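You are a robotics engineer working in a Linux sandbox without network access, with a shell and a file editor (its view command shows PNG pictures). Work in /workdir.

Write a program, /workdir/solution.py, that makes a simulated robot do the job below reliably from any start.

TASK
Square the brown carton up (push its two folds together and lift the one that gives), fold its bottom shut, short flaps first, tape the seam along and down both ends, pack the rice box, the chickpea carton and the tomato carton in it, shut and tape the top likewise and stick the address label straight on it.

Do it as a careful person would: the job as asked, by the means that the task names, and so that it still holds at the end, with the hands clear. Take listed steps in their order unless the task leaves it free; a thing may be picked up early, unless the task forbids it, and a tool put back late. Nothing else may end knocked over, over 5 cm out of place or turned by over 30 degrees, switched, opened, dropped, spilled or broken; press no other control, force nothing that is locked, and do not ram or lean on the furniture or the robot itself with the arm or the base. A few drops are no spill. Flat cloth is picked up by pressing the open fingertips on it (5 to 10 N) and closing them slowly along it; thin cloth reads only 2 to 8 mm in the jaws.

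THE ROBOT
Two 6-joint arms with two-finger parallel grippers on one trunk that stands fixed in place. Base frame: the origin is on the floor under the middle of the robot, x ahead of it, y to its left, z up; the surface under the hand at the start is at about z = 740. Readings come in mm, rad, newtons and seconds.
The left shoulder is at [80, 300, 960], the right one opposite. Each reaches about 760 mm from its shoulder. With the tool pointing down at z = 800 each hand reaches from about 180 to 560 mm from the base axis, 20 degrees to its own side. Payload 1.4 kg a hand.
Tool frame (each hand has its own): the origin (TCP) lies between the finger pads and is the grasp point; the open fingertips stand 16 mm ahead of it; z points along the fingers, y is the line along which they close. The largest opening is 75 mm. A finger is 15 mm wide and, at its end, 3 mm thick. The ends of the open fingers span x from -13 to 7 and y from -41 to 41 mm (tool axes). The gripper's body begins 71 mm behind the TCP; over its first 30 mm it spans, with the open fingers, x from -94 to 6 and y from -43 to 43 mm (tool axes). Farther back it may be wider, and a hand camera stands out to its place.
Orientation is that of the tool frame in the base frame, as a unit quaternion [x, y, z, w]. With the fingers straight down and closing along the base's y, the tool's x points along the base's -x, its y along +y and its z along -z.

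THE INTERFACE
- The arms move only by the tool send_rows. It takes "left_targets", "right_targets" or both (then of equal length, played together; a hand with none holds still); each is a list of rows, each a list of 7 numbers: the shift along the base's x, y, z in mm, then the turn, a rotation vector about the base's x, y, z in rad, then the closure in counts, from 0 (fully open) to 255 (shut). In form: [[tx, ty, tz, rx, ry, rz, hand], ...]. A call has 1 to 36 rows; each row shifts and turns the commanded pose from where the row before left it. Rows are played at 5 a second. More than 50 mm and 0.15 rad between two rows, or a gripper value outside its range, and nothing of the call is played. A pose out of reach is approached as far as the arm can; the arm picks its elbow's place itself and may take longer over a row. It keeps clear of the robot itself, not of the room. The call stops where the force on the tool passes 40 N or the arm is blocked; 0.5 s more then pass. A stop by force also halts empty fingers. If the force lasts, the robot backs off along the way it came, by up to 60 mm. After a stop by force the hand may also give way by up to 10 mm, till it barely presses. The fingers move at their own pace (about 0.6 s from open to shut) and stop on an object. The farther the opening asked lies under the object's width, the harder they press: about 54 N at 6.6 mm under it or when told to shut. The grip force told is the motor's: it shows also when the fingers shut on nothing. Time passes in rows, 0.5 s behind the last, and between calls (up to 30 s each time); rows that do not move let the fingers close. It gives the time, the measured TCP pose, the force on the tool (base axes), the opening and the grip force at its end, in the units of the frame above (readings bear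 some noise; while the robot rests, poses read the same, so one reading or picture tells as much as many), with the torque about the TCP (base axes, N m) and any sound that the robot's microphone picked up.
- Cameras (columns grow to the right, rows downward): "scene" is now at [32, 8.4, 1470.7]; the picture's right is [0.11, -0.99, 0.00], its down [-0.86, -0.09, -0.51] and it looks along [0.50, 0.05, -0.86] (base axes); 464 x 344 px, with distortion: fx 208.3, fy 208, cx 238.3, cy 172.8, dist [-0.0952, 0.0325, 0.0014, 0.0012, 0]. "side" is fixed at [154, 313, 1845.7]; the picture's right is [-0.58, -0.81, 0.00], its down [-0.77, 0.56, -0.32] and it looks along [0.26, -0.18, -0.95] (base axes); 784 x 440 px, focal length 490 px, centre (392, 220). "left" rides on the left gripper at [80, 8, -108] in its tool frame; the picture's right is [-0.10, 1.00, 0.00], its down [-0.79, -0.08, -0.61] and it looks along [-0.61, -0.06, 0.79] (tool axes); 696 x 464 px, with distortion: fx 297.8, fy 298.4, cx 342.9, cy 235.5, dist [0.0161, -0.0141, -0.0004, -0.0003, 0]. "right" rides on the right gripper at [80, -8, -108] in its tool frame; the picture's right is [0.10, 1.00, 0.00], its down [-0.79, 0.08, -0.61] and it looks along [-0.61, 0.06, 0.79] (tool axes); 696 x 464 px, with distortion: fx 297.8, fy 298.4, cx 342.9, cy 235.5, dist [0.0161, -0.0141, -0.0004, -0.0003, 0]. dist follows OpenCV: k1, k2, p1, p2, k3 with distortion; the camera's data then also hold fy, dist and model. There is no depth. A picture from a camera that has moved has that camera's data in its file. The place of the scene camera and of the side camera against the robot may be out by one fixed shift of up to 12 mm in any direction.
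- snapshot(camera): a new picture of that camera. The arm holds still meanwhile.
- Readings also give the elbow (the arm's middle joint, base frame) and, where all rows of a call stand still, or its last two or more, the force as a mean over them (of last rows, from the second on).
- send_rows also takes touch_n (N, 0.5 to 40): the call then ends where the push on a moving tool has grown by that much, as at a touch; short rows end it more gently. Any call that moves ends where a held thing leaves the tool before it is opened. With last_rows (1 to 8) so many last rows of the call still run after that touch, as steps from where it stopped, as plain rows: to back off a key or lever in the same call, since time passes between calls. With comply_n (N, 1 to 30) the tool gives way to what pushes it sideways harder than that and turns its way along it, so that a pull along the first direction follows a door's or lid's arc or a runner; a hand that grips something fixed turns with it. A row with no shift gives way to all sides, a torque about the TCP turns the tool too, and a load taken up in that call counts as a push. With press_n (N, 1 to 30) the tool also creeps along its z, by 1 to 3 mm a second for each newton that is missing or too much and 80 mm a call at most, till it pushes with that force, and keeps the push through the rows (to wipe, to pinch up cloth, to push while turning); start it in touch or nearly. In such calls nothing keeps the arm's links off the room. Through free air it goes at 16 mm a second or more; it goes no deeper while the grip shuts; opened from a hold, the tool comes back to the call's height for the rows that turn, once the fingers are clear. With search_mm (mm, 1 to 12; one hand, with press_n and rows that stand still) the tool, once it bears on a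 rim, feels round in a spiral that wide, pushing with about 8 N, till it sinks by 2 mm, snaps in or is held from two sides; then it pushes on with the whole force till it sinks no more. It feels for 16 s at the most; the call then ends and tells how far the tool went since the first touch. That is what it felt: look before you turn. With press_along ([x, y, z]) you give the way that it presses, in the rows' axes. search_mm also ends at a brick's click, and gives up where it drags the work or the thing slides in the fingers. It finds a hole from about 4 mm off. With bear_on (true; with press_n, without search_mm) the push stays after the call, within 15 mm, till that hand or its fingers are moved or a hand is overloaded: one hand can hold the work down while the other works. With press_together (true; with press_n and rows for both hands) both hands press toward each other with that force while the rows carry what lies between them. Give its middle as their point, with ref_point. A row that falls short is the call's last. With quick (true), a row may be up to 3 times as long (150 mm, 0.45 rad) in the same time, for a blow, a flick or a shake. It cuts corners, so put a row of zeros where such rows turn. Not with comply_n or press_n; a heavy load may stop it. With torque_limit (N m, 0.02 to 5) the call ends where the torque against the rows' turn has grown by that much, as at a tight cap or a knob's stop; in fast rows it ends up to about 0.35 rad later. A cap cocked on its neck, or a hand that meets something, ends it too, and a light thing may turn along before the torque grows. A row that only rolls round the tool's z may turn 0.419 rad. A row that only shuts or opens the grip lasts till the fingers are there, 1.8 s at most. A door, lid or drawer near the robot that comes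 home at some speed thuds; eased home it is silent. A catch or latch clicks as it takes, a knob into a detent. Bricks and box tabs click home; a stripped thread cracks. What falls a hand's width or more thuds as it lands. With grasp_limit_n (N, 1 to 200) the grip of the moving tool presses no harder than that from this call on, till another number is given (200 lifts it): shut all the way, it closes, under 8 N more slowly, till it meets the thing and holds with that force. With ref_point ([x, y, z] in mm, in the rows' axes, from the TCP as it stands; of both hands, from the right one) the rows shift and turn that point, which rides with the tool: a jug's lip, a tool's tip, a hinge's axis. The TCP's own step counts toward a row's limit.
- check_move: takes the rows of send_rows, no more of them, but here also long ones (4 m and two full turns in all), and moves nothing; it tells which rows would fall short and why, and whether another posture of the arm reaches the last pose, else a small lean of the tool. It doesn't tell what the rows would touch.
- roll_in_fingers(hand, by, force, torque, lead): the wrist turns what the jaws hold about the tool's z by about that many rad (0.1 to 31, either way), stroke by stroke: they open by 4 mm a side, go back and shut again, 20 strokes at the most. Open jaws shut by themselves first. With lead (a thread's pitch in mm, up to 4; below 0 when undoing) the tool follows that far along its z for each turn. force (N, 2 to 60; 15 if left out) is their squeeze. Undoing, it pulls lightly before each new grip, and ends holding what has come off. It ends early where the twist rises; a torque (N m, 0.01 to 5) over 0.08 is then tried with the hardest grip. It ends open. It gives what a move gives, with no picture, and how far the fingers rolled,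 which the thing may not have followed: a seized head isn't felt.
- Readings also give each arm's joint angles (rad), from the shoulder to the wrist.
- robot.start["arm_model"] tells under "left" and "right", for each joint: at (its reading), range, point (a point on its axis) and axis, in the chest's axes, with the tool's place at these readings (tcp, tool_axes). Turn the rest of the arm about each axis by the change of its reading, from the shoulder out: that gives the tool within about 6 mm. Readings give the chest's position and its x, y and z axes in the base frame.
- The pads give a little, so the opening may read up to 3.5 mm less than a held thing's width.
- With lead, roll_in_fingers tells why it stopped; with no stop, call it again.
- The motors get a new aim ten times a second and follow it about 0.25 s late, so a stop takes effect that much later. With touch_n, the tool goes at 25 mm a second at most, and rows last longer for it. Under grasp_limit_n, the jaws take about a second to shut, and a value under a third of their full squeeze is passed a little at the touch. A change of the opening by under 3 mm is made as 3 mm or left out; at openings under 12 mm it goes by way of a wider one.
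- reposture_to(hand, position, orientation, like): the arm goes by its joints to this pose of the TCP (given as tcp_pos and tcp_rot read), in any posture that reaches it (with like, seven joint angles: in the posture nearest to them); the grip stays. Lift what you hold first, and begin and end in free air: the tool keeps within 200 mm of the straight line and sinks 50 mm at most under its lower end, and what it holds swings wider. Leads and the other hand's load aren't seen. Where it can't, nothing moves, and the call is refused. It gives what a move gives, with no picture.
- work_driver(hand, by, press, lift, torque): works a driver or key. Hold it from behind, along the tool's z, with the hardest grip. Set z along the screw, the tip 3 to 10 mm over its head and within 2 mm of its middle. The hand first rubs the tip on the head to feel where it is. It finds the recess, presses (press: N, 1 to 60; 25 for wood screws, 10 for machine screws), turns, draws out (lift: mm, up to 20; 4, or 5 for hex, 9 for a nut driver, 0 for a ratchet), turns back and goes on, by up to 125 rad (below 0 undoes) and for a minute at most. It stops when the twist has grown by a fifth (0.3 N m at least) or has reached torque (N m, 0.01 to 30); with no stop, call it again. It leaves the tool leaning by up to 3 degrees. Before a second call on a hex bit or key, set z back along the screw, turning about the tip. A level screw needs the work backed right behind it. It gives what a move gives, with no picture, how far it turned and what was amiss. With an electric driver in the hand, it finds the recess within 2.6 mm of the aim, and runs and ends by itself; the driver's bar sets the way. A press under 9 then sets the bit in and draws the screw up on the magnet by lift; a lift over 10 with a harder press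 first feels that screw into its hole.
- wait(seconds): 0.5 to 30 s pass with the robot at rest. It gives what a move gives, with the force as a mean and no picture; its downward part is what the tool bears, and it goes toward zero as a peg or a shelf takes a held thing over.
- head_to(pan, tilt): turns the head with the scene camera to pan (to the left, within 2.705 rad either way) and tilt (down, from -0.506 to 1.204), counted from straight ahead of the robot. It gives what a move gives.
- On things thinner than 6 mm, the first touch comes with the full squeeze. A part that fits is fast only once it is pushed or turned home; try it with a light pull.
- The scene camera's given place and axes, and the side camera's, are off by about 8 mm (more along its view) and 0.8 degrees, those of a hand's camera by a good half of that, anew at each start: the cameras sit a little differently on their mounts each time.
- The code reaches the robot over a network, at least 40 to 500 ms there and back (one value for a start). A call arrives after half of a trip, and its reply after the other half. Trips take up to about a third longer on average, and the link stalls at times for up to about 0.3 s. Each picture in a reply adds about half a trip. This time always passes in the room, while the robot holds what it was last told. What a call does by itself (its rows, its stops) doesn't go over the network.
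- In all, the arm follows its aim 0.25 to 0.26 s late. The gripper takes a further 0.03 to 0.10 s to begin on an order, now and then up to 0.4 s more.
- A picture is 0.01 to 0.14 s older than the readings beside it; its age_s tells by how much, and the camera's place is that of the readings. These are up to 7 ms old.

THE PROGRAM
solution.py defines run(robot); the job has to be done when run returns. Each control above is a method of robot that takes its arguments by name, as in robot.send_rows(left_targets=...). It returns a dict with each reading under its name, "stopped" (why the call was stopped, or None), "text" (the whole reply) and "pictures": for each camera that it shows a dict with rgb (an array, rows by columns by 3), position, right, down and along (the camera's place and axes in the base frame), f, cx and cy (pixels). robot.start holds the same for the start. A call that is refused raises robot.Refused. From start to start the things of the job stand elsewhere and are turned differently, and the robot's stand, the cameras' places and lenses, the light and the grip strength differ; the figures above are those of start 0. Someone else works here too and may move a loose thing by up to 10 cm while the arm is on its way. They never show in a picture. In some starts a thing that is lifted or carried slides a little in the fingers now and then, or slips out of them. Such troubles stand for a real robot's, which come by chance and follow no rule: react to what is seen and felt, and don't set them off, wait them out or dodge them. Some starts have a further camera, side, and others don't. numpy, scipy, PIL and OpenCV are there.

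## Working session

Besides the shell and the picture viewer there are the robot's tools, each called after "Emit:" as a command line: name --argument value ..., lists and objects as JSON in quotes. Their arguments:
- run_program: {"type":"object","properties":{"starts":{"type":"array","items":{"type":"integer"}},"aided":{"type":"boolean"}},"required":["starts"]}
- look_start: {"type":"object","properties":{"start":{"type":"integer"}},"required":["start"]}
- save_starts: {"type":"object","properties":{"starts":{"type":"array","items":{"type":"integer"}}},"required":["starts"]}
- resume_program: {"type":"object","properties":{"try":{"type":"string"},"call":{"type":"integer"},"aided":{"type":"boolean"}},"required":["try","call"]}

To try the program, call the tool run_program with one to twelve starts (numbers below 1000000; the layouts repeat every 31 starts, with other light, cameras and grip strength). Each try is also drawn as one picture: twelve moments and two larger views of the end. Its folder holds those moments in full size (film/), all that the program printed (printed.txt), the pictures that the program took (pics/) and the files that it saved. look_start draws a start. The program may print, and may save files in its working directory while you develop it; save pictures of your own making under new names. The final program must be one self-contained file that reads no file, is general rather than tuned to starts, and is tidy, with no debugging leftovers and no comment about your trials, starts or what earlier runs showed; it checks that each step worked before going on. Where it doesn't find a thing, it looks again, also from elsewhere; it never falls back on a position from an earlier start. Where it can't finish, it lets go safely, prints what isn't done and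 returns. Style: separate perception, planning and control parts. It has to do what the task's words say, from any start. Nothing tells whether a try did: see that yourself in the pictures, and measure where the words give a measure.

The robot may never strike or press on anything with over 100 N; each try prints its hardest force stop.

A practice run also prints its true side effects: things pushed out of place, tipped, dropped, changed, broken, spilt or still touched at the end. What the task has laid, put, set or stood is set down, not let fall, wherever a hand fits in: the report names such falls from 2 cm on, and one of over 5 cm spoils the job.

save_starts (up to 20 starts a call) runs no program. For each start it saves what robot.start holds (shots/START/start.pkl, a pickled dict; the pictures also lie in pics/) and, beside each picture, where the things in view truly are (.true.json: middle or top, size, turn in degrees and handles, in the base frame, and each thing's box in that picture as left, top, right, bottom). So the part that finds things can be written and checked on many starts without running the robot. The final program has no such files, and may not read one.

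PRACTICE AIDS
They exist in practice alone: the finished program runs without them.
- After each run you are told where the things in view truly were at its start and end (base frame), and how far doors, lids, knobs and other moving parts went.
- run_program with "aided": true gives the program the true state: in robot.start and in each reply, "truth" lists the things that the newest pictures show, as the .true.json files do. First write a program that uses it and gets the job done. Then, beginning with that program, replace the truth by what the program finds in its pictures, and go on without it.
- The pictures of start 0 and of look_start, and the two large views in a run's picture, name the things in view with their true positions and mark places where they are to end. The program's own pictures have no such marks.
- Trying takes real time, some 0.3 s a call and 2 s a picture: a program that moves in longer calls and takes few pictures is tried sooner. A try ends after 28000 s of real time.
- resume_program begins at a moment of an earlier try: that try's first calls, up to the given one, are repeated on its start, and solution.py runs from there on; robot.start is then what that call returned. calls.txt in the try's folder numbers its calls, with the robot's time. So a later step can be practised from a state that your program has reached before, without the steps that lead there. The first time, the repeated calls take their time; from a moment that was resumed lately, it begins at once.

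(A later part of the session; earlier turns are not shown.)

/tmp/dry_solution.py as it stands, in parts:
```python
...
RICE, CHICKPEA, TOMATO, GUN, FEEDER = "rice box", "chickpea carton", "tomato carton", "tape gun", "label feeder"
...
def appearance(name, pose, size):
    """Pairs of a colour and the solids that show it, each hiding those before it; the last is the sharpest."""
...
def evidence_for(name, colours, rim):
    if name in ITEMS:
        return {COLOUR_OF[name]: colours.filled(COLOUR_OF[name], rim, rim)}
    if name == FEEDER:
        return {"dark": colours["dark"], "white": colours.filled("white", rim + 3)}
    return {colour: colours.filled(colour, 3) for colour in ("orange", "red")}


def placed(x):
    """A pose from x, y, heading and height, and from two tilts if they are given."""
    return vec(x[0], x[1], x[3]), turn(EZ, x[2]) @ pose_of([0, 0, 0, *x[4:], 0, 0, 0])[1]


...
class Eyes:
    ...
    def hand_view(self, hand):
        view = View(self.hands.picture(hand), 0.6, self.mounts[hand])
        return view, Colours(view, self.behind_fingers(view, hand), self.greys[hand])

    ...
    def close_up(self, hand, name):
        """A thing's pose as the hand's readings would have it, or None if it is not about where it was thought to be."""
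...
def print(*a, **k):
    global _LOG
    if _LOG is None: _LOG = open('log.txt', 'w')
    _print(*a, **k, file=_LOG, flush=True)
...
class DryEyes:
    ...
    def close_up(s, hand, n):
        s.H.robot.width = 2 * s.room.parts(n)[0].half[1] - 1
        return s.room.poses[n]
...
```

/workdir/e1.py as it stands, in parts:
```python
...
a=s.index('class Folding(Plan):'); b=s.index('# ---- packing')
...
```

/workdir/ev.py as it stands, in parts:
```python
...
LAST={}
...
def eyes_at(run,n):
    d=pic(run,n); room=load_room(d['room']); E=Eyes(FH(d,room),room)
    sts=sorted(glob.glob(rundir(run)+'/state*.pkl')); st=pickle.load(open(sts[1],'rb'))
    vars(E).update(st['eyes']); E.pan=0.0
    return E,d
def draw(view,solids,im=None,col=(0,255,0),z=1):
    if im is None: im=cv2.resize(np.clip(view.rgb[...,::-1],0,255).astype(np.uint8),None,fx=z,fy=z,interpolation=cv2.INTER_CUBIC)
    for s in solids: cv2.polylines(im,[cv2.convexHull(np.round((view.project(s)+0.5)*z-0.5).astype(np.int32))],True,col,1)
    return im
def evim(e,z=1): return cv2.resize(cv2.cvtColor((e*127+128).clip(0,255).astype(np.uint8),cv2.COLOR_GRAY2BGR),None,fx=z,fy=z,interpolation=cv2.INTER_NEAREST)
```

```bash
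cd /workdir; sed -n 400,741p src/30_job.py; cat src/40_run.py; sed -n 1,52p src/14_eyes.py
```

```text
        H.go("left", plan.at(Carton.BENT, 55), speed=80)
        H.settle("left")
        self.rest("left")
        self.confirm(plan.carton.with_long_flap(away, Carton.BENT), plan.carton)

    def crease(self, plan):
        """Presses a long flap home and lets it go."""
        H, pose = self.hands, plan.arc[-1][:2]
        H.bear("left", pose, 10)
        self.eyes.peek()  # DEV
        self.arrived("left", pose, "long")
        if H.pose("left")[0][2] < pose[0][2] - 22:
            raise Failure("a long flap is not under the fingertips")
        H.play({hand: [H.goal[hand], raised(H.goal[hand], 80)] for hand in plan.paths}, speed=120)
        H.settle(*plan.paths)
        self.rest(*HANDS)
        self.confirm(plan.carton.with_long_flap(plan.away, Carton.FOLDED))
        if self.room.carton.distance(plan.carton) > 45:
            self.room.carton = self.room.carton.with_long_flap(plan.away, Carton.BENT)
            raise Failure("the carton has slid from under the fingertips")

    def spread(self):
        H, room = self.hands, self.room
        if room.carton.short == 0:
            self.bring_for(Filling, Filling.PLACES, 0.6)
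        paths = self.approach(lambda: Spreading(room)).paths
        H.play(paths, speed=90, rest=1)
        H.play({h: [raised(paths[h][-2], 20), raised(paths[h][-3], 70)] for h in HANDS}, speed=120)
        H.settle(*HANDS)
        before, room.carton = room.carton, room.carton.but(short=Carton.SPREAD)
        self.rest(*HANDS)
        self.confirm(room.carton, before)

    def shut_top(self):
        if self.room.carton.long[0] == 0:
            self.fold_over_items()
        self.fold_long()

    def fold_over_items(self):
        """The items leave room to crease the left short flap only; the right one is held till a long flap covers it."""
        H, room = self.hands, self.room
        paths = self.approach(lambda: Creasing(room, np.linspace(-76, 85, 10), 28)).paths
        c = room.carton
        hold, deep = short_flap_path("right", c, [97], 28)[0], short_flap_path("left", c, (100, 118, 135, 152) + Creasing.HOME)
        plan = Folding(room.imagined(c.but(short=Carton.CREASED)), -1, 0, -25, hold).checked()
        H.play(paths, speed=90)
        H.go("right", hold, speed=50)
        H.bear("right", hold, 15)
        self.arrived("right", hold, "short")
        H.go("left", *deep, speed=70, rest=2)
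        self.eyes.peek()  # DEV
        H.go("left", *deep[::-1], raised(short_flap_path("left", c, [60])[0], 70), speed=120)
        H.settle("left")
        room.carton = plan.carton
        H.move("left", plan.paths["left"][0])
        H.go("left", plan.paths["left"][1], speed=70)
        H.play({"left": plan.arc[:4], "right": plan.against(H.goal["right"], 15)[:4]}, speed=70)
        self.eyes.peek()  # DEV
        H.go("right", hold, (hold[0] - hold[1][:, 2] * 140, hold[1]), speed=140)
        H.settle("right")
        H.go("left", *plan.arc[4:], speed=70)
        self.crease(plan)

    # ---- packing

    def pack(self, name):
        H, room, hand = self.hands, self.room, HAND_FOR[name]
        if name in self.packing and not self.eyes.on_table(name) and self.packed(name):
            return
        self.ready(name, working_grasps(room, name))
        self.confirm()
        if max(option[0] for option in Packing.options(room, name)) < 0.2:
            self.bring_for(Filling, Filling.PLACES, 0.6)
        self.packing[name] = self.pick(name, lambda: Packing(room, name)).choice
        way = Packing.way(room, name, *self.packing[name])
        H.move(hand, way[0])
        if self.eyes.carton_moved():
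            raise Failure("the carton is no longer where it was")
        H.go(hand, *way[1:-1], speed=110)
        self.set_down(hand, way[-1], H.opening(hand) + 8)
        H.go(hand, *way[-2:0:-1], speed=120)
        H.settle(hand)
        if not self.packed(name):
            raise Failure("the %s is not in the carton" % name)

    def packed(self, name):
        """Looks into the carton for an item."""
        hand, c = HAND_FOR[name], self.room.carton
        self.hands.move(hand, Packing.way(self.room, name, *self.packing[name])[1])
        share = self.eyes.share(hand, COLOUR_OF[name], c.inside().corners())
        print('   share', name, round(share, 3))  # DEV
        self.rest(hand)
        self.confirm()
        if share < 0.02 or self.room.carton.distance(c) > 40:
            return False
        self.room.poses.pop(name, None)
        return True

    # ---- tape and label

    def tape(self):
        H, room = self.hands, self.room
        self.bring_for(Taping, Taping.PLACES, 0.5)
        self.ready(GUN, [TAPING_GRASP])
        self.confirm()
        self.pick(GUN, lambda: Taking(room, GUN, TAPING_GRASP))
        strip = Strip(H, self.eyes, Taping(room).checked())
        strip.run()
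        self.put("right", self.holding["right"][2])
        self.rest("right")
        self.eyes.find(GUN)
        self.confirm(room.carton, room.carton.untaped())
        if self.eyes.taped_share() < 0.9:
            raise Failure("the tape does not cover the seam")

    def take_label(self, plan):
        H = self.hands
        H.set_opening("left", 26)
        H.move("left", plan.taking(self.room.poses[FEEDER], 45, 85))
        label = self.eyes.label_close_up(self.room.poses[FEEDER])
        if label is None:
            raise Failure("the label is not before the hand")
        H.go("left", plan.taking(label, 40, 50), speed=80, rest=1)
        H.settle("left")
        label = self.eyes.label_close_up(label) or label
        H.go("left", plan.taking(label, 30), speed=80, rest=1)
        H.settle("left")
        for back in (0, 5, 10):
            H.go("left", plan.taking(label, back), speed=50, rest=1)
            if H.grip("left", 0, grasp_limit_n=30) < 2:
                break
            H.grip("left", 26)
        else:
            H.go("left", plan.taking(label, 40), speed=80)
            raise Failure("the feeder is between the fingers")
        H.picture("left")  # DEV
        if not (H.go("left", plan.taking(label, back, 25), speed=30) and H.go("left", plan.taking(label, back, 90), speed=60)):
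            raise Dropped("the label has left the fingers")
        if self.eyes.share("left", "white", FEEDER_PARTS[1].moved(label).corners()) > 0.5:
            H.grip("left", 26)
            raise Failure("the label has not come off")

    def label(self):
        H, room = self.hands, self.room
        self.confirm()
        if self.eyes.find_label() is not None:
            return
        self.eyes.find(FEEDER)
        plan = Labelling(room).checked()
        self.take_label(plan)
        H.move("left", plan.laying(100))
        H.go("left", plan.laying(70, -13), speed=60, rest=1)
        H.settle("left")
        H.picture("scene")  # DEV
        H.go("left", *[plan.laying(z, -13 * min(z / 48, 1) ** 2) for z in (60, 45, 30, 15, 6)], speed=40)
        H.picture("scene")  # DEV
        H.set_opening("right", 0)
        H.move("right", raised(plan.pressing(-35, 0), 40))
        level = self.touch_down("right", plan.pressing(-35, 0))
        H.go("right", pressed(raised(plan.pressing(-35, 0), level), 5), speed=40)
        H.grip("left", 14)
        H.go("left", plan.laying(8, 30), speed=20)
        H.go("left", plan.laying(40, 80), speed=80)
        self.rest("left")
        H.picture("scene")  # DEV
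        for spot in ((-42, 22), (-42, -22), (0, -22), (0, 22), (42, 22), (42, -22)):
            H.shift("right", EZ * 22, speed=100)
            H.go("right", raised(plan.pressing(*spot), level + 12), speed=100)
            H.go("right", raised(plan.pressing(*spot), level - 12), touch_n=4)
            H.goal["right"] = H.pose("right")
        H.shift("right", EZ * 50, speed=100)
        self.rest("right")
        self.confirm()
        if self.eyes.find_label() is None:
            raise Failure("the label is not on the carton")


class Strip:
    """Lays one strip of tape with the gun that the right hand holds."""

    def __init__(self, hands, eyes, plan):
        self.hands, self.eyes, self.plan = hands, eyes, plan
        self.begun = False

    def run(self):
        H = self.hands
        self.begin()
        try:
            self.first_half()
            self.second_half()
        except Failure:
            H.play({hand: [H.pose(hand)] for hand in HANDS}, speed=80)
            self.free_left()
            H.settle("right")
            H.go("right", self.plan.off(H.pose("right")), speed=120)
            raise
        self.cut()

    def free_left(self):
        """Lifts the left hand off the carton and takes it away."""
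        H = self.hands
        if np.linalg.norm(H.pose("left")[0] - REST["left"][0]) > 30:
            H.go("left", H.goal["left"], raised(H.goal["left"], 45), speed=100)
            H.settle("left")
            H.move("left", REST["left"])

    def roll(self, *steps, **options):
        """Low on a wall the tape may part on the end of the other strip, which does no harm."""
        self.hands.go("right", *[self.plan.at(*step) for step in steps], **options)
        roller(self, self.plan)  # DEV
        if self.begun and steps[-1][1] > -35 and "snap" in self.hands.heard():
            raise Failure("the tape has parted")

    def steady(self, step):
        """Brings the free roller to a place, against the pull of the tape."""
        self.roll(step, speed=40, rest=1)
        self.hands.settle("right")
        self.roll(step, speed=40, rest=1)

    def miss(self, along, height):
        return self.plan.roller(self.hands.pose("right")) - vec(along, 0, height)

    def correct(self, axis, along, height):
        """Corrects the roller's readings on one axis by the place where it is known to touch; gives by how much."""
        miss = self.miss(along, height)
        self.plan.offset[axis] += miss[axis]
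        if abs(self.plan.offset[axis] - self.plan.USUAL_OFFSET[axis]) > 48 or np.linalg.norm(miss) > 42:
            raise Failure("the roller is not on the carton")
        return abs(miss[axis])

    def feel(self, axis, step):
        """Pushes the roller against the carton till it stays where it is expected."""
        for _ in range(3):
            self.roll(step, speed=30, rest=1)
            if self.correct(axis, *step[:2]) < 8:
                return
        raise Failure("the carton gives way to the roller")

    def line_up(self):
        """Corrects the roller's readings by where it is seen."""
        plan = self.plan
        roller = plan.roller(self.hands.pose("right"))
        seen = self.eyes.find_roller(plan.carton, plan.carton.point(*roller + EZ * plan.carton.rim))
        if seen is not None:
            plan.offset[:2] += roller[:2] - seen

    def begin(self):
        """Finds the roller's height on the table, holds the long flaps down and sets the roller in line with the seam."""
        H, plan = self.hands, self.plan
        H.move("right", plan.beside(60))
        H.go("right", plan.beside(18), speed=80, rest=1)
        H.settle("right")
        H.go("right", plan.beside(-35), touch_n=4)
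        plan.offset[2] += plan.roller(H.pose("right"))[2] - plan.roller(plan.beside(0))[2]
        roller(self, self.plan)  # DEV
        self.line_up()
        H.go("right", plan.beside(30), plan.at(-plan.WALL - 45, 10, plan.FIRST_NOSE), speed=100, rest=1)
        H.settle("right")
        H.set_opening("left", 75)
        H.move("left", plan.on_seam(80, 56))
        H.go("left", plan.on_seam(48, 47), *[pressed(plan.on_seam(z, tilt), force) for z, tilt, force in
                                             ((25, 42, 4), (2, 40, 10))], speed=50)
        H.bear("left", plan.on_seam(0, 40), 16)
        self.roll((-plan.WALL - 22, 0, plan.FIRST_NOSE), speed=80, rest=1)
        self.line_up()

    def lay(self, start, end, speed):
        """Rolls on to the end. If the tape is not heard to run, the roller is set on anew at the start, and harder."""
        back = unit(vec(*start[3])) * (-10, 10)
        for harder in (1.0, 1.3):
            if harder > 1:
                print('   NO RIP')  # DEV
                self.roll(*[(*np.add(step[:2], back), step[2]) for step in (end, start)], start[:3], speed=40)
                self.roll((*start[:3], np.multiply(start[3], harder)), speed=30, rest=1)
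            push = np.multiply(end[3], harder)
            self.roll((*end[:3], push), speed=speed, rest=1)
            sounds, short = self.hands.heard(), self.miss(*end[:2])[2]
            if end[1] < start[1] and short > 3:
                self.roll((end[0], end[1] - min(short, 20), end[2], push), speed=speed, rest=1)
                sounds += self.hands.heard()
            if "rip" in (sounds if self.begun else sounds.rpartition("snap")[2]):
                self.begun = True
                return
        raise Failure("the tape does not run")

    def first_half(self):
        H, plan, r = self.hands, self.plan, ROLLER_RADIUS
        wall, tail, nose, corner = -plan.WALL, -plan.TAIL, plan.FIRST_NOSE, -Carton.END + 16
        self.roll((wall - 22, 0, nose), (wall - 22, tail, nose), speed=80, rest=1)
        self.roll((wall + 6, tail, nose), speed=30)
        self.feel(0, (wall, tail, nose, plan.RIGHT_WALL))
        self.lay((wall, tail, nose, plan.RIGHT_WALL), (wall, -12, nose, plan.RIGHT_WALL), 22)
        self.roll((wall, -6, nose, (4, 0)), (wall, -2, nose, (1, 0)), speed=30)
        for height in (r + 12, r + 24):
            self.roll((wall - 2, height, nose), (corner + 5, height - 2, nose), speed=40, rest=1)
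            if self.miss(corner, height)[0] > -9:
                break
        self.roll((corner + 5, r - 4, nose), speed=30, rest=1)
        self.feel(2, (corner, r, nose, plan.TOP))
        self.line_up()
        self.lay((corner, r, nose, plan.TOP), self.stop(0), 40)
        self.eyes.peek()  # DEV
        H.go("left", plan.on_seam(5, 40), plan.on_seam(60, 50), speed=100)
        H.settle("left")
        H.room.carton = plan.carton.taped()
        H.move("left", REST["left"])

    def stop(self, k):
        along, nose = self.plan.stops[k]
        return along, ROLLER_RADIUS, nose, self.plan.TOP

    def second_half(self):
        H, plan, r = self.hands, self.plan, ROLLER_RADIUS
        end, wall, level = Carton.END, plan.WALL, plan.level
        self.roll(self.stop(1), speed=60)
        for k in range(1, len(plan.stops)):
            if k > 1:
                self.lay(self.stop(k - 1), self.stop(k), 50)
            self.feel(2, self.stop(k))
            self.line_up()
        H.set_opening("left", 0)
        H.move("left", raised(plan.hold, 35))
        H.go("left", plan.hold, pressed(plan.hold, 18), speed=50, rest=1)
        self.roll((end - 6, r, level, plan.TOP), speed=30)
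        self.roll((end - 4, r, level, (0, 1)), (wall + 10, r + 2, level - 3), speed=40)
        top, bottom = (wall, -19, level - 7, plan.LEFT_WALL), (wall, -plan.TAIL, level - 13, plan.LEFT_WALL)
        self.steady((wall + 12, *top[1:3]))
        H.play({"left": [plan.bracing(plan.hold)], "right": [plan.at(wall - 3, *top[1:3])]}, speed=30)
        self.feel(0, top)
        self.eyes.peek()  # DEV
        self.lay(top, bottom, 22)
        self.eyes.peek()  # DEV
        H.play({"left": [pressed(plan.hold, 18)], "right": [plan.at(wall + 10, *bottom[1:3])]}, speed=40)
        self.free_left()

    def cut(self):
        """Drawn away from the wall, the tape parts at the blade."""
        wall, tail = self.plan.WALL, self.plan.TAIL
        self.hands.go("right", *[self.plan.at(*step) for step in (
            (wall + 20, -tail, 50), (wall + 60, 20 - tail, 35), (wall + 60, 70, 20))], speed=120)
        print('   cut:', self.hands.heard())  # DEV
        self.hands.settle("right")


def run(robot):
    job = Job(robot)
    steps = job.steps()
    for k, (_, step) in enumerate(steps):
        try:
            job.persist(step)
        except Exception as failure:
            print("Not done: %s (%s)." % ("; ".join(name for name, _ in steps[k:]), failure))
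            break
    for what, step in (("clear the hands", job.let_go), ("put the tape gun back", job.return_gun)):
        try:
            job.persist(step)
        except Exception as failure:
            print("Not done: %s (%s)." % (what, failure))


# ---------------------------------------------------------------- perception: finding the things

# The cameras are checked on the robot itself: on its top, and on the end of a finger (tool frame, y from its pad).
PLATFORM = Box((45, 0, 892), (224, 816, 0)).corners()[::2]
FINGER_END = np.array([(5.4, 0, 16), (-2.7, 0, 16), (5.4, 2.6, 16), (-26, 0, -10), (6, 7.6, -10), (6, 0, -10)])
COLOUR_OF = {RICE: "orange", CHICKPEA: "yellow", TOMATO: "red"}
STRIPE = 9.0  # an item's face is pale along one edge


def appearance(name, pose, size):
    """Pairs of a colour and the solids that show it, each hiding those before it; the last is the sharpest."""
    def box(centre, measures):
        return Box(centre, measures).moved(pose).corners()

    if name == GUN:
        roll = compose(pose, (GUN_PARTS[1].centre, np.eye(3)))
        return [("orange", [disc(roll[0], 55, roll[1], 48)]),
                ("red", [box((-89, -16.7, 0), (128, 23, 34)), disc(roll[0] + 26 * roll[1][:, 2], 37, roll[1])])]
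    if name == FEEDER:
        return [("dark", [box((0, 26, -39), (106, 108, 72))]), ("white", [box((0, 0, 0), LABEL + (0,))[::2]])]
    return [(COLOUR_OF[name], [box((0, 0, 0), size)])]


def layers_of(name, pose, size, evidence):
    """The same with the evidence for each colour; an item also has to stand out from what is around it."""
    layers = [(evidence[colour], solids) for colour, solids in appearance(name, pose, size)]
    if name in ITEMS:
        return [(-layers[0][0], [Box((0, 0, 0), size + vec(44, 44, 0)).moved(pose).corners()])] + layers
    return layers


def evidence_for(name, colours, rim):
    if name in ITEMS:
        return {COLOUR_OF[name]: colours.filled(COLOUR_OF[name], rim, rim)}
    if name == FEEDER:
        return {"dark": colours["dark"], "white": colours.filled("white", rim + 3)}
    return {colour: colours.filled(colour, 3) for colour in ("orange", "red")}


def placed(x):
    """A pose from x, y, heading and height, and from two tilts if they are given."""
    return vec(x[0], x[1], x[3]), turn(EZ, x[2]) @ pose_of([0, 0, 0, *x[4:], 0, 0, 0])[1]


def parameters(pose):
    return vec(pose[0][0], pose[0][1], heading(pose[1][:, 0]), pose[0][2])


class Eyes:
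    """Looks with the head's camera and the hands' ones, and tells the room what it finds."""
```

```bash
cd /workdir; for s in 218 230; do echo == $s; cat runs/079_start$s/log.txt | cut -c1-220 | head -90; done; ls runs/079_start218
```

```text
== 218
=== MARK 0 step 0 find the things t 0
  1 picture left
   mount left [-1.4 -3.   0.4  0.  -0.   0. ] 0.59
  2 picture right
   mount right [-3.2 -0.1 -5.6 -0.  -0.1  0.1] 0.56
 3 t 5.2 | l [135 565 990] e[-0.8 0.1 0.3] r[0 0 0] F[0 0 0] o75.0 
 4 t 10.9 | r [135 -565 990] e[0.4 -1.3 0.5] r[0 0 0] F[0 -1 0] o75.0 
  6 picture scene
   mount scene [-2.7 -2.2 -5.4 -0.8 -0.2  0. ] 0.92
   flat carton [354.5 137.8 113. ] 0.87 0.77
   saw tape [ 517 -237   -8] [0.55] 
   saw labe [ 554  354 -106] [0.81] ERR [ 2.1 -2.4  0. ] 0
   saw rice [420 443 -36] [0.8] ERR [ 6.   1.3 -0. ] 0
   saw chic [280 346 -92] [0.82] ERR [ 5.7 -1.1 -0. ] -1
   saw toma [ 398 -402  -34] [0.84] ERR [ 2.3  2.9 -0. ] -2
=== MARK 6 step 1 make room t 11
    plan Workplace 0.59
   workplace [400. -25.  90.]
    plan Parking 1.0
 7 t 24.3 | r [393 -398 841] e[-1.3 2.4 -1.7] r[0 0 0] F[-1 0 0] o75.0 
  8 picture right
   saw toma [ 394 -400  -33] [0.89, 0.94] ERR [-2.2  4.7 -3.3] 0
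 9 t 26.2 | r [390 -398 811] e[0.9 0.4 1.4] r[0 0 0] F[0 0 0] o75.0 
 10 picture right
   saw toma [ 395 -401  -33] [0.87, 0.93] ERR [-1.2  3.7 -3.4] 0
 11 t 28.4 | r [395 -401 763] e[0.6 -0.9 -0. ] r[0 0 0] F[1 0 0] o75.0 
 12 t 30.8 | r [395 -401 763] e[0.4 -1. -1. ] r[0 0 0] F[-1 0 1] o53.8 
 13 t 32.2 | r [395 -401 834] e[-0.7 -0.8 -2.8] r[0 1 0] F[0 0 -3] o53.8 
 14 t 33.5 | r [360 -480 832] e[0.4 -2.1 -0.1] r[0 1 0] F[-1 1 -1] o53.8 
 15 t 35.1 | r [360 -480 779] e[-1.4 1.2 -2.1] r[0 0 0] F[-1 0 -2] o53.8 
 16 t 36.9 | r [360 -479 762] e[0. 0. 0.] r[0 0 0] F[-1 0 -2] o53.8 TOUCH1r
   rests -3.9999926588167227
 17 t 38.7 | r [360 -479 762] e[1.1 -0.5 0.2] r[0 0 0] F[-2 1 0] o74.8 
 18 t 40.1 | r [360 -480 841] e[1.6 -0.5 -2. ] r[0 0 0] F[0 0 -1] o74.8 
 19 t 43.0 | r [135 -565 990] e[-1.1 -2.5 0.9] r[0 0 0] F[1 -1 0] o74.8 
 20 picture scene
   saw toma [ 362 -481  -30] [0.83] ERR [ 2.7  4.  -0. ] 0
    plan Parking 1.0
 21 t 51.0 | r [392 -237 841] e[-0.4 2.  0.5] r[0 0 0] F[0 0 1] o59.8 
 22 picture right
   saw tape [ 495 -240   -9] [0.32, 0.65] ERR [-20.3   0.1  -6.5] 0
 23 t 52.9 | r [386 -241 807] e[0.3 -0.2 0.6] r[0 0 0] F[1 0 1] o59.8 
 24 picture right
   saw tape [ 491 -240   -7] [-0.04, 0.47] ERR [-24.1   0.3  -7.5] 2
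 25 t 58.8 | r [135 -565 990] e[-0.5 -0.4 -1.2] r[0 0 0] F[-1 2 0] o59.8 
 26 picture scene
   saw tape [ 517 -237   -8] [0.55] 
    plan Parking 1.0
 27 t 67.0 | r [392 -237 841] e[-0.2 -0.9 1.1] r[0 1 1] F[-1 -1 1] o59.8 
 28 picture right
   saw tape [ 489 -239   -8] [0.31, 0.71] ERR [-25.7   1.4  -4.6] 0
 29 t 68.8 | r [380 -240 809] e[0.4 0.9 0.4] r[0 0 0] F[0 -1 1] o59.8 
 30 picture right
   saw tape [ 482 -236   -6] [-0.03, 0.4] ERR [-33.4   4.1  -5.1] 3
 31 t 74.7 | r [135 -565 990] e[1.1 -0.2 -2.3] r[0 0 0] F[-1 1 -1] o59.8 
 32 picture scene
   saw tape [ 516 -236   -8] [0.55] 
    plan Parking 1.0
 33 t 82.7 | r [392 -237 841] e[-0.  0.7 2.1] r[0 0 1] F[1 -1 0] o59.8 
 34 picture right
   saw tape [ 496 -241   -9] [0.31, 0.68] ERR [-19.5  -1.1  -6.5] 0
 35 t 84.6 | r [386 -241 808] e[-0.3 0.4 0.6] r[0 0 0] F[1 0 1] o59.8 
 36 picture right
   saw tape [ 483 -237   -6] [-0.03, 0.36] ERR [-31.8   2.9  -5.2] 3
 37 t 90.5 | r [135 -565 990] e[-0.8 -0.4 -0.9] r[-1 0 0] F[0 1 -2] o59.8 
 38 picture scene
   saw tape [ 517 -237   -8] [0.55] 
!!! Failure('the tape gun is not under the hand')
 39 picture scene
   C=0 tip 0 [354.4 138.1] 113.0   (7706 0.89 0.89)  
    plan Workplace 0.59
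   workplace [400. -25.  90.]
    plan Parking 1.0
 40 t104.6 | r [392 -237 841] e[0.3 -0.3 2.1] r[0 0 1] F[-1 1 0] o59.8 
 41 picture right
   saw tape [ 496 -241   -9] [0.33, 0.72] ERR [-19.1  -1.3  -6.5] 0
 42 t106.5 | r [387 -240 808] e[-0.4 0.6 -1.8] r[0 0 0] F[-1 -1 0] o59.8 
 43 picture right
   saw tape [ 480 -235   -6] [-0.06, 0.34] ERR [-35.4   4.5  -4.5] 3
 44 t112.5 | r [135 -565 990] e[-1.3 -0.7 0.8] r[0 0 -1] F[1 -2 0] o59.8 
 45 picture scene
   saw tape [ 516 -237   -8] [0.56] 
    plan Parking 1.0
 46 t120.9 | r [392 -237 841] e[2.4 0.2 -2.3] r[0 0 0] F[1 0 0] o59.8 
 47 picture right
   saw tape [ 496 -241   -9] [0.31, 0.67] ERR [-19.5  -1.1  -6.3] 0
 48 t122.8 | r [386 -241 808] e[-1.3 0.6 -0.1] r[0 0 0] F[0 0 1] o59.8 
 49 picture right
   saw tape [ 483 -236   -6] [-0.04, 0.39] ERR [-32.2   4.   -5.2] 3
 50 t128.7 | r [135 -565 990] e[-0.5 -0.7 1. ] r[0 0 0] F[0 0 0] o59.8 
== 230
=== MARK 0 step 0 find the things t 0
  1 picture left
   mount left [-1.2  1.8 10.5 -0.1 -0.   0.1] 0.48
  2 picture right
   mount right [ -2.5   1.5 -10.4  -0.1  -0.    0.1] 0.54
 3 t 3.5 | l [135 565 990] e[-0.1 -0.7 0. ] r[0 0 0] F[0 2 0] o75.1 
 4 t 7.5 | r [135 -565 990] e[-1.9 0.4 -0.4] r[0 0 0] F[-1 -1 1] o75.1 
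  6 picture scene
   mount scene [  0.7 -12.3  -3.1   0.    0.   -0. ] 0.96
   flat carton [515.9  28.3  90.3] 0.69 0.69
   saw tape [ 577 -349  -10] [0.42] 
   saw labe [722 215 -53] [0.76] ERR [-12.   -3.3  -0. ] 1
   saw rice [478 329 -56] [0.68] ERR [ 0.6  3.3 -0. ] -4
   saw chic [525 205  -3] [0.79] ERR [-1.9 -1.8 -0. ] 1
   saw toma [ 517 -551  -57] [0.79] ERR [-3.2  8.5 -0. ] 5
=== MARK 6 step 1 make room t 8
    plan Workplace 0.57
   workplace [472. -25.  90.]
    plan Parking 0.59
 7 t 17.1 | l [490 207 845] e[0.9 0.5 0.6] r[0 0 0] F[-2 1 0] o75.1 
  8 picture left
   saw chic [529 206  -4] [0.87, 0.91] ERR [ 2.4 -1.2  3.4] 0
 9 t 18.9 | l [507 208 821] e[-0.9 -0.5 0.3] r[0 0 0] F[-2 0 0] o75.1 
 10 picture left
   saw chic [529 208  -4] [0.81, 0.9] ERR [2.5 0.5 2.1] 0
 11 t 21.4 | l [529 208 772] e[-1.2 -0.  0.2] r[0 0 0] F[-2 0 1] o75.1 
 12 t 23.7 | l [529 208 772] e[0. -0.6 0.2] r[0 0 0] F[0 0 0] o55.9 
 13 t 25.2 | l [533 207 845] e[-3.8 1.7 -4.9] r[0 1 0] F[-1 1 -4] o55.9 
 14 t 28.6 | l [583 380 838] e[-1.7 0.2 -4.5] r[0 1 0] F[2 0 -3] o55.9 
 15 t 30.1 | l [583 380 785] e[-5.5 1.5 -2.5] r[0 1 0] F[0 0 -3] o55.9 
 16 t 31.7 | l [579 381 773] e[0. 0. 0.] r[0 0 0] F[0 0 0] o55.9 TOUCH1l
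   rests 2.900006383881191
 17 t 33.5 | l [579 381 773] e[0.1 -0.4 -0.1] r[0 0 0] F[0 0 0] o74.8 
 18 t 34.8 | l [580 380 845] e[0.1 -0.4 -2.4] r[0 0 0] F[-1 -1 0] o74.8 
 19 t 38.8 | l [135 565 990] e[-0.3 0.3 2.1] r[0 0 0] F[1 0 0] o74.8 
 20 picture scene
   saw chic [571 374 -39] [0.77] ERR [-5.7 -6.2 -0. ] 5
    plan Parking 0.55
 21 t 44.7 | l [474 335 843] e[0.8 -0.3 1.5] r[0 0 0] F[-2 -1 0] o74.8 
 22 picture left
   saw rice [480 323 -50] [0.92, 0.93] ERR [ 2.7 -2.8 -1.8] 0
 23 t 46.5 | l [477 326 814] e[0.2 0.1 0.3] r[0 0 0] F[-2 0 0] o74.8 
 24 picture left
   saw rice [479 322 -50] [0.92, 0.95] ERR [ 2.2 -4.  -2.1] 0
 25 t 48.9 | l [479 322 766] e[-0.2 -0.2 -0. ] r[0 0 0] F[-1 0 1] o74.8 
 26 t 51.2 | l [479 322 766] e[-0.1 0.1 -0.4] r[0 0 0] F[0 1 2] o55.9 
 27 t 52.6 | l [480 323 838] e[-1.1 -0.9 -4.3] r[0 0 0] F[0 0 -4] o55.9 
 28 t 54.8 | l [401 361 834] e[-1.5 -1.6 -3.6] r[0 0 0] F[-1 -1 -2] o55.9 
 29 t 56.4 | l [401 361 781] e[-0.6 -1.8 1.4] r[0 0 0] F[0 0 -2] o55.9 
 30 t 58.4 | l [400 361 766] e[0. 0. 0.] r[0 0 0] F[1 -1 -2] o55.9 TOUCH1l
   rests -2.1999926265717704
 31 t 60.1 | l [400 361 766] e[0.4 0.4 0.4] r[0 0 0] F[0 0 -1] o74.8 
 32 t 61.5 | l [400 360 843] e[0.8 -0.1 -0.9] r[0 0 0] F[0 1 0] o74.8 
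 33 t 67.1 | l [135 565 990] e[0.6 0.8 0.5] r[0 0 0] F[0 -1 -1] o74.8 
 34 picture scene
   saw rice [404 364 -90] [0.73] ERR [ 4.2  0.8 -0. ] 0
    plan Parking 1.0
    plan Parking 1.0
 35 t 98.4 | r [498 -521 841] e[1.3 2.5 -0.6] r[0 0 0] F[-1 2 0] o75.1 
 36 picture right
   saw toma [ 524 -576  -67] [0.81, 0.9] ERR [  3.7 -17.2  13.9] -4
 37 t100.2 | r [515 -556 828] e[-0.6 -1.1 1.5] r[0 0 0] F[-2 1 0] o75.1 
 38 picture right
   saw toma [ 526 -576  -67] [0.8, 0.9] ERR [  6.  -17.   11.6] -3
 39 t102.7 | r [526 -576 778] e[-1.1 0.5 -0.7] r[0 0 -1] F[-2 0 1] o75.1 
 40 t105.0 | r [526 -576 778] e[-0.3 -1. -0.3] r[0 1 -1] F[0 0 2] o54.3 
 41 t106.6 | r [529 -578 851] e[-0.8 -2. -3.7] r[0 1 -1] F[-3 1 -2] o54.3 
 42 t108.4 | r [423 -462 833] e[-1.5 -2.6 0.2] r[0 1 0] F[1 -2 -3] o54.3 
 43 t110.0 | r [423 -462 780] e[-4.  1.7 -3. ] r[1 1 0] F[-1 0 0] o54.3 
 44 t111.2 | r [419 -460 777] e[0. 0. 0.] r[0 0 0] F[-1 -1 -1] o54.3 TOUCH1r
   rests 10.60000393842438
 45 t113.0 | r [419 -460 777] e[0.6 -0.4 -0.2] r[0 0 0] F[0 0 0] o75.1 
 46 t114.4 | r [420 -460 841] e[-0.3 1. -1. ] r[0 0 0] F[1 -1 0] o75.1 
 47 t117.8 | r [135 -565 990] e[2.3 1.2 -1. ] r[0 0 0] F[0 -1 1] o75.1 
 48 picture scene
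   saw toma [ 413 -439  -58] [0.79] ERR [-2.2  7.9 -0. ] -2
    plan Parking 1.0
 49 t124.4 | r [469 -346 841] e[1.1 -0.8 2.4] r[0 0 0] F[-1 1 -1] o59.9 
 50 picture right
   saw tape [ 616 -376  -15] [0.71, 0.73] ERR [ 31.9 -17.3   2.7] -3
 51 t129.0 | r [135 -565 990] e[-2.1 -0.5 -2.3] r[0 0 0] F[0 -1 1] o59.9 
 52 picture scene
   saw tape [ 577 -349  -10] [0.41] 
    plan Parking 1.0
 53 t135.7 | r [469 -346 841] e[-0.8 0.5 1.2] r[0 0 0] F[-1 1 0] o59.9 
 54 picture right
   saw tape [ 617 -377  -15] [0.7, 0.7] ERR [ 33.2 -18.2   2.7] -3
 55 t140.3 | r [135 -565 990] e[0.4 -0.4 -0.7] r[-1 0 0] F[1 -1 0] o59.9 
 56 picture scene
   saw tape [ 577 -349  -10] [0.42] 
calls.txt
film
film.png
log.txt
p001_left.jpg
p001_left.pkl
p002_right.jpg
p002_right.pkl
p006_scene.jpg
p006_scene.pkl
p008_right.jpg
p008_right.pkl
p010_right.jpg
p010_right.pkl
p020_scene.jpg
p020_scene.pkl
p022_right.jpg
p022_right.pkl
p024_right.jpg
p024_right.pkl
p026_scene.jpg
p026_scene.pkl
p028_right.jpg
p028_right.pkl
p030_right.jpg
p030_right.pkl
p032_scene.jpg
p032_scene.pkl
p034_right.jpg
p034_right.pkl
p036_right.jpg
p036_right.pkl
p038_scene.jpg
p038_scene.pkl
p039_scene.jpg
p039_scene.pkl
p041_right.jpg
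p041_right.pkl
p043_right.jpg
p043_right.pkl
p045_scene.jpg
p045_scene.pkl
p047_right.jpg
p047_right.pkl
p049_right.jpg
p049_right.pkl
p051_scene.jpg
p051_scene.pkl
p053_right.jpg
p053_right.pkl
p055_right.jpg
p055_right.pkl
p057_scene.jpg
p057_scene.pkl
p058_scene.jpg
p058_scene.pkl
p060_right.jpg
p060_right.pkl
p062_right.jpg
p062_right.pkl
p064_scene.jpg
p064_scene.pkl
p066_right.jpg
p066_right.pkl
p068_right.jpg
p068_right.pkl
p070_scene.jpg
p070_scene.pkl
p072_right.jpg
p072_right.pkl
p074_right.jpg
p074_right.pkl
p076_scene.jpg
p076_scene.pkl
pics
printed.txt
reads.pkl
solution.py
state000.pkl
state006.pkl
```

```bash
cd /workdir; cat crop.py ev.py; python3 - <<'E'
from PIL import Image
ims=[Image.open(f'runs/079_start{r}/p{n}.jpg') for r,n in (('218','022_right'),('218','024_right'),('230','050_right'),('230','054_right'))]
W=Image.new('RGB',(1392,928))
for k,im in enumerate(ims): W.paste(im,((k%2)*696,(k//2)*464))
W.save('v/a.png')
E
```

```text
import cv2,numpy as np,glob,sys
# crop.py x0 y0 x1 y1 zoom cols run:n ...
x0,y0,x1,y1=map(int,sys.argv[1:5]); z=float(sys.argv[5]); cols=int(sys.argv[6]); ims=[]
for a in sys.argv[7:]:
    r,n=a.split(':'); im=cv2.imread(glob.glob(f'/workdir/runs/{r}*/p{int(n):03d}_*.jpg')[0])[y0:y1,x0:x1]
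    im=cv2.resize(im,None,fx=z,fy=z,interpolation=cv2.INTER_CUBIC); cv2.putText(im,a[-7:],(3,14),0,0.5,(255,255,255)); ims.append(im)
while len(ims)%cols: ims.append(ims[0]*0)
cv2.imwrite('/workdir/v/a.png',np.vstack([np.hstack(ims[k:k+cols]) for k in range(0,len(ims),cols)]))
import sys; sys.path.insert(0,'/workdir')
exec(open('/workdir/lib.py').read())
import pickle,builtins
class FH(Hands):
    def __init__(s,d,room):
        s.read=d['read']; s.room=room; s.held=d['held']; s.d=d
        class R: head_to=lambda *a,**k:None
        s.robot=R()
    def picture(s,cam): return s.d['pic']
def load_room(st):
    room=Room(); vars(room).update(st); room.poses=dict(room.poses); c=st['carton'] and dict(st['carton'])
    room.carton=c and Carton(c.pop('centre'),**c); return room
Eyes.count=lambda s:None
LAST={}
Eyes.told=lambda s,name,x,*a: LAST.update(x=np.array(x),a=[float(v) for v in a if np.isscalar(v)])
Eyes.told_carton=lambda s,*a: LAST.setdefault('fits',[]).append(a)
Eyes.told_roller=lambda s,*a:None
def eyes_at(run,n):
    d=pic(run,n); room=load_room(d['room']); E=Eyes(FH(d,room),room)
    sts=sorted(glob.glob(rundir(run)+'/state*.pkl')); st=pickle.load(open(sts[1],'rb'))
    vars(E).update(st['eyes']); E.pan=0.0
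    return E,d
def draw(view,solids,im=None,col=(0,255,0),z=1):
    if im is None: im=cv2.resize(np.clip(view.rgb[...,::-1],0,255).astype(np.uint8),None,fx=z,fy=z,interpolation=cv2.INTER_CUBIC)
    for s in solids: cv2.polylines(im,[cv2.convexHull(np.round((view.project(s)+0.5)*z-0.5).astype(np.int32))],True,col,1)
    return im
def evim(e,z=1): return cv2.resize(cv2.cvtColor((e*127+128).clip(0,255).astype(np.uint8),cv2.COLOR_GRAY2BGR),None,fx=z,fy=z,interpolation=cv2.INTER_NEAREST)
```

View /workdir/v/a.png

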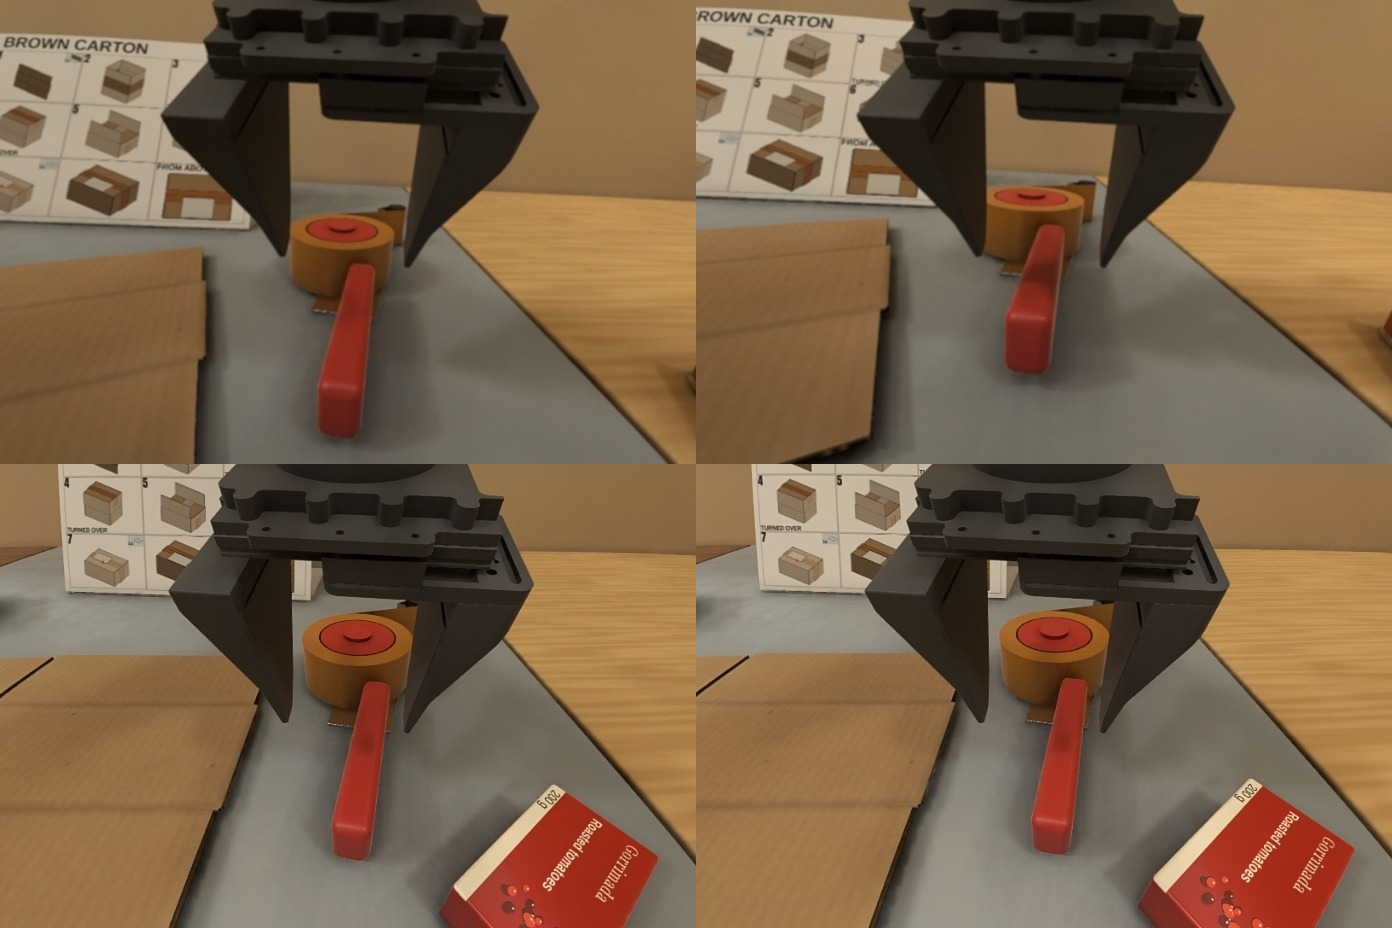

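```bash
cd /workdir; cat src/05_camera.py; cat > t80.py <<'E'
exec(open('/workdir/ev.py').read())
ims=[]
for run,n in (('079_start218',22),('079_start218',24)):
    E,d=eyes_at(run,n); print(E.greys)
    view,col=E.hand_view('right')
    ev=evidence_for(GUN,col,10)
    seen=E.close_up('right',GUN); x=LAST['x']
    sol=appearance(GUN,placed(x),None)
    im=draw(view,sol[0][1]+sol[1][1])
    ims.append(np.hstack([im,evim(ev['red']),evim(ev['orange'])]))
cv2.imwrite('v/a.png',np.vstack(ims))
E
python3 t80.py
```

```text
# ---------------------------------------------------------------- perception: pictures and outlines

class View:
    """One picture, freed of its distortion, with its camera's place. error: how the camera truly sits on its mount."""

    def __init__(self, pic, zoom, error=np.zeros(6)):
        lens = np.array([[pic["f"], 0, pic["cx"]], [0, pic.get("fy", pic["f"]), pic["cy"]], [0, 0, 1.0]])
        self.size = tuple(int(n * zoom * 1.1) for n in pic["rgb"].shape[1::-1])
        self.focal, self.middle = pic["f"] * zoom, np.array(self.size) / 2
        ideal = np.array([[self.focal, 0, self.middle[0]], [0, self.focal, self.middle[1]], [0, 0, 1.0]])
        maps = cv2.initUndistortRectifyMap(lens, np.array(pic.get("dist", np.zeros(5)), float), None, ideal, self.size, cv2.CV_32FC1)
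        self.rgb = cv2.remap(pic["rgb"].astype(np.float32), *maps, cv2.INTER_LINEAR, borderMode=cv2.BORDER_REPLICATE)
        self.inside = cv2.remap(np.ones(pic["rgb"].shape[:2], np.float32), *maps, cv2.INTER_LINEAR) > 0.99
        self.told = np.array(pic["position"], float), Rot.from_matrix(
            np.column_stack([pic["right"], pic["down"], pic["along"]])).as_matrix()
        self.origin, self.axes = compose(self.told, pose_of(error))

    def project(self, points):
        """Pixels of base-frame points (any leading shape)."""
        c = (np.asarray(points, float) - self.origin) @ self.axes
        return c[..., :2] / np.maximum(c[..., 2:], 10.0) * self.focal + self.middle

    def pixels(self):
        return np.dstack(np.meshgrid(*map(np.arange, self.size)))

    def on_level(self, pixels, height):
        """Where the pixels' rays come to that height."""
        d = (np.asarray(pixels, float) - self.middle) / self.focal @ self.axes.T[:2] + self.axes[:, 2]
        return self.origin + d * (height - self.origin[2]) / d[..., 2:]

    def sample(self, image, points):
        return lookup(image, self.project(points))

    def shows(self, points):
        """Whether all these points lie well within the picture."""
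        within = cv2.erode(self.inside.astype(np.float32), np.ones((7, 7)), borderValue=0)
        return self.sample(within, points[None]).min() > 0.5

    def mask(self, solids):
        """1 where these solids show; each is given by the points of its convex hull."""
        mask = np.zeros(self.size[::-1], np.uint8)
        for solid in solids:
            cv2.fillConvexPoly(mask, cv2.convexHull(np.round(self.project(solid) * 8).astype(np.int32)), 1, shift=3)
        return mask

    def covered(self, spheres, margin):
        """Where these spheres may show."""
        mask, depths = np.zeros(self.size[::-1], np.uint8), (spheres[:, :3] - self.origin) @ self.axes[:, 2]
        for pixel, radius, depth in zip(self.project(spheres[:, :3]), spheres[:, 3] + margin, depths):
            if depth > 30:
                slant = np.hypot(1, np.linalg.norm(pixel - self.middle) / self.focal)
                cv2.circle(mask, tuple(int(x) for x in pixel), int(radius / depth * self.focal * min(slant, 1.5)), 1, -1)
        return mask > 0


def lookup(image, pixels):
    pixels = np.asarray(pixels, np.float32)
    return cv2.remap(image, pixels[..., 0], pixels[..., 1], cv2.INTER_LINEAR)


def grid(origin, row_step, column_step, rows, columns):
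    r, c = np.mgrid[:rows, :columns]
    return np.asarray(origin, float) + r[..., None] * row_step + c[..., None] * column_step


def outline(view, solids):
    """Points along the outline of some solids, as weights of their corners, and the outward normals in the picture."""
    pixels, ends = view.project(np.vstack(solids)), np.cumsum([0] + [len(solid) for solid in solids])
    weights, normals = [], []
    for first, last in zip(ends, ends[1:]):
        hull = first + cv2.convexHull(pixels[first:last].astype(np.float32), returnPoints=False)[:, 0]
        for i, j in zip(hull, np.roll(hull, -1)):
            d = pixels[j] - pixels[i]
            count = int(np.clip(np.linalg.norm(d) / 3, 1, 60))
            share = (np.arange(count) + 0.5) / count
            weights.append(np.zeros((count, len(pixels))))
            weights[-1][:, i], weights[-1][:, j] = 1 - share, share
            normals += [vec(d[1], -d[0]) / (np.linalg.norm(d) + 1e-9)] * count
    weights, normals = np.vstack(weights), np.array(normals)
    beside = view.project(weights @ np.vstack(solids)) + 1.8 * normals
    free = lookup(view.mask(solids).astype(np.float32), beside[None])[0] < 0.5
    return weights[free], normals[free]


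def snap(view, evidence, shape, guess, leeway, reach):
    """Fits the outline of shape(parameters), a list of solids, to where the evidence drops, within reach pixels.
    leeway: how far each parameter may be off. Gives the parameters and the share of the visible outline that was found."""
    guess, leeway, known = np.array(guess, float), np.array(leeway, float), (evidence != 0).astype(np.float32)
    x, found = guess.copy(), 0.0
    for span in (reach, (reach + 3) / 2, 3, 3):
        weights, normals = outline(view, shape(x))
        points = lambda p: view.project(weights @ np.vstack(shape(p)))
        at, offsets = points(x), np.arange(-span - 3, span + 3.1, 0.5)
        lines = at[:, None] + normals[:, None] * offsets[:, None]
        sums, seen = np.cumsum(lookup(evidence, lines), 1), np.cumsum(lookup(known, lines), 1)
        seen, offsets = seen[:, 10:-2] - seen[:, 2:-10] > 7.5, offsets[6:-6] + 0.25
        steps = (2 * sums[:, 6:-6] - sums[:, :-12] - sums[:, 12:]) / 12 * seen
        peak = np.argmax(steps * (1 - 0.3 * (offsets / span) ** 2), 1)
        height = steps[np.arange(len(at)), peak]
        near = np.maximum(steps - 0.7 * height[:, None], 0) * (np.abs(offsets - offsets[peak, None]) < 2.1)
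        wanted, strength = near @ offsets / (near.sum(1) + 1e-9), np.clip(height * 4 - 0.6, 0, 1)
        slopes = np.column_stack([np.sum((points(x + step) - at) * normals, 1) * 100 for step in np.diag(leeway / 100)])
        trust = strength
        for scale in np.geomspace(span, max(span / 4, 1.2), 6):
            move = np.linalg.solve(slopes.T * trust @ slopes + 2 * np.eye(len(x)), slopes.T * trust @ wanted - 2 * (x - guess) / leeway)
            trust = strength / (1 + ((wanted - slopes @ move) / scale) ** 2) ** 2
        visible = max(np.sum(seen[:, len(offsets) // 2]), len(at) / 3)
        x, found = x + move * leeway, np.sum(strength * (np.abs(wanted - slopes @ move) < 1.5)) / visible
    return x, found


def slide(view, layers, reach):
    """layers: pairs of evidence and solids, each hiding those before it. Finds the shift of up to reach pixels at which
    they cover most evidence; gives the sum of that, its mean over the pixels that bear any, and the shift on the table."""
    masks = [view.mask(solids) for _, solids in layers]
    u, v, width, height = cv2.boundingRect(np.bitwise_or.reduce(masks))
    if not width:
        return -np.inf, -1.0, np.zeros(2)
    hidden, total, known = np.zeros((height, width), np.float32), 0, 0
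    for (evidence, _), mask in zip(layers[::-1], masks[::-1]):
        shown = mask[v:v + height, u:u + width] * (1 - hidden)
        hidden += shown
        around = np.pad(evidence, reach)[v:v + height + 2 * reach, u:u + width + 2 * reach]
        total = total + cv2.matchTemplate(around, shown, cv2.TM_CCORR)
        known = known + cv2.matchTemplate((around != 0).astype(np.float32), shown, cv2.TM_CCORR)
    _, score, _, at = cv2.minMaxLoc(total)
    middle = np.vstack(layers[-1][1]).mean(0)
    shift = view.on_level(view.project(middle) + at - reach, middle[2]) - middle
    return score, score / max(known[at[::-1]], hidden.sum() / 2), shift[:2]


def search(view, look, guesses, reach):
    """Slides look(parameters), a list of layers, from each guess; the first two parameters are a place on the table.
    Gives the best sum of evidence, its mean and the parameters."""
    found = []
    for guess in guesses:
        x = np.array(guess, float)
        for span in (reach, 6):
            score, mean, shift = slide(view, look(x), span)
            x[:2] += shift
        found.append((score, mean, x))
    return max(found, key=lambda result: result[0])


def disc(centre, radius, axes=np.eye(3), length=0.0):
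    """The corners of a round plate or cylinder about the third axis."""
    rim = [(radius * np.cos(a), radius * np.sin(a), z) for a in np.arange(16) * np.pi / 8 for z in {-length / 2, length / 2}]
    return centre + np.array(rim) @ axes.T


class Colours:
    """Evidence for each colour in a view: from -1 (another colour) to 1, and 0 where nothing can be told."""

    def __init__(self, view, hidden, grey):
        """grey: how the grey table shows to this camera."""
        r, g, b = np.moveaxis(view.rgb / grey, -1, 0)
        total = r + b + 0.08
        red, yellow = (r - g) / total, (g - b) / total
        warm = red + yellow
        tests = {"card": [(warm - 0.14) / 0.14],
                 "grey": [(0.14 - warm) / 0.1],
                 "red": [(red - 0.26) / 0.12, (red - 2 * yellow) / 0.15],
                 "orange": [(warm - 0.4 + 0.5 * np.maximum(r - 1.25, 0)) / 0.08, (2 * yellow - red) / 0.1, (1.5 * red - yellow) / 0.08],
                 "yellow": [(yellow - 0.13) / 0.08, (yellow - 1.6 * red - 0.02) / 0.06],
                 "white": [(b - 1.15) / 0.35],
                 "dark": [(0.72 - r) / 0.25]}
        self.known = view.inside & ~hidden
        self.tests = tests

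    def __getitem__(self, colour):
        return (np.clip(np.min(self.tests[colour], 0) + 1e-6, -1, 1) * self.known).astype(np.float32)

    def filled(self, colour, gaps, rim=0):
        """The same with print of up to so many pixels filled in, and the white within rim pixels of the colour counted in."""
        image = np.where(self.known, self[colour], -1)
        image = np.maximum(image, np.minimum(cv2.dilate(image, np.ones((2 * rim + 1,) * 2)), self["white"]))
        return (cv2.morphologyEx(image, cv2.MORPH_CLOSE, np.ones((gaps | 1,) * 2)) * self.known).astype(np.float32)
{'left': array([128.9, 119.2, 103.7], dtype=float32), 'right': array([128.4, 123.3, 111.5], dtype=float32), 'scene': array([123.6, 118.3, 105.8], dtype=float32)}
{'left': array([128.9, 119.2, 103.7], dtype=float32), 'right': array([128.4, 123.3, 111.5], dtype=float32), 'scene': array([123.6, 118.3, 105.8], dtype=float32)}
```

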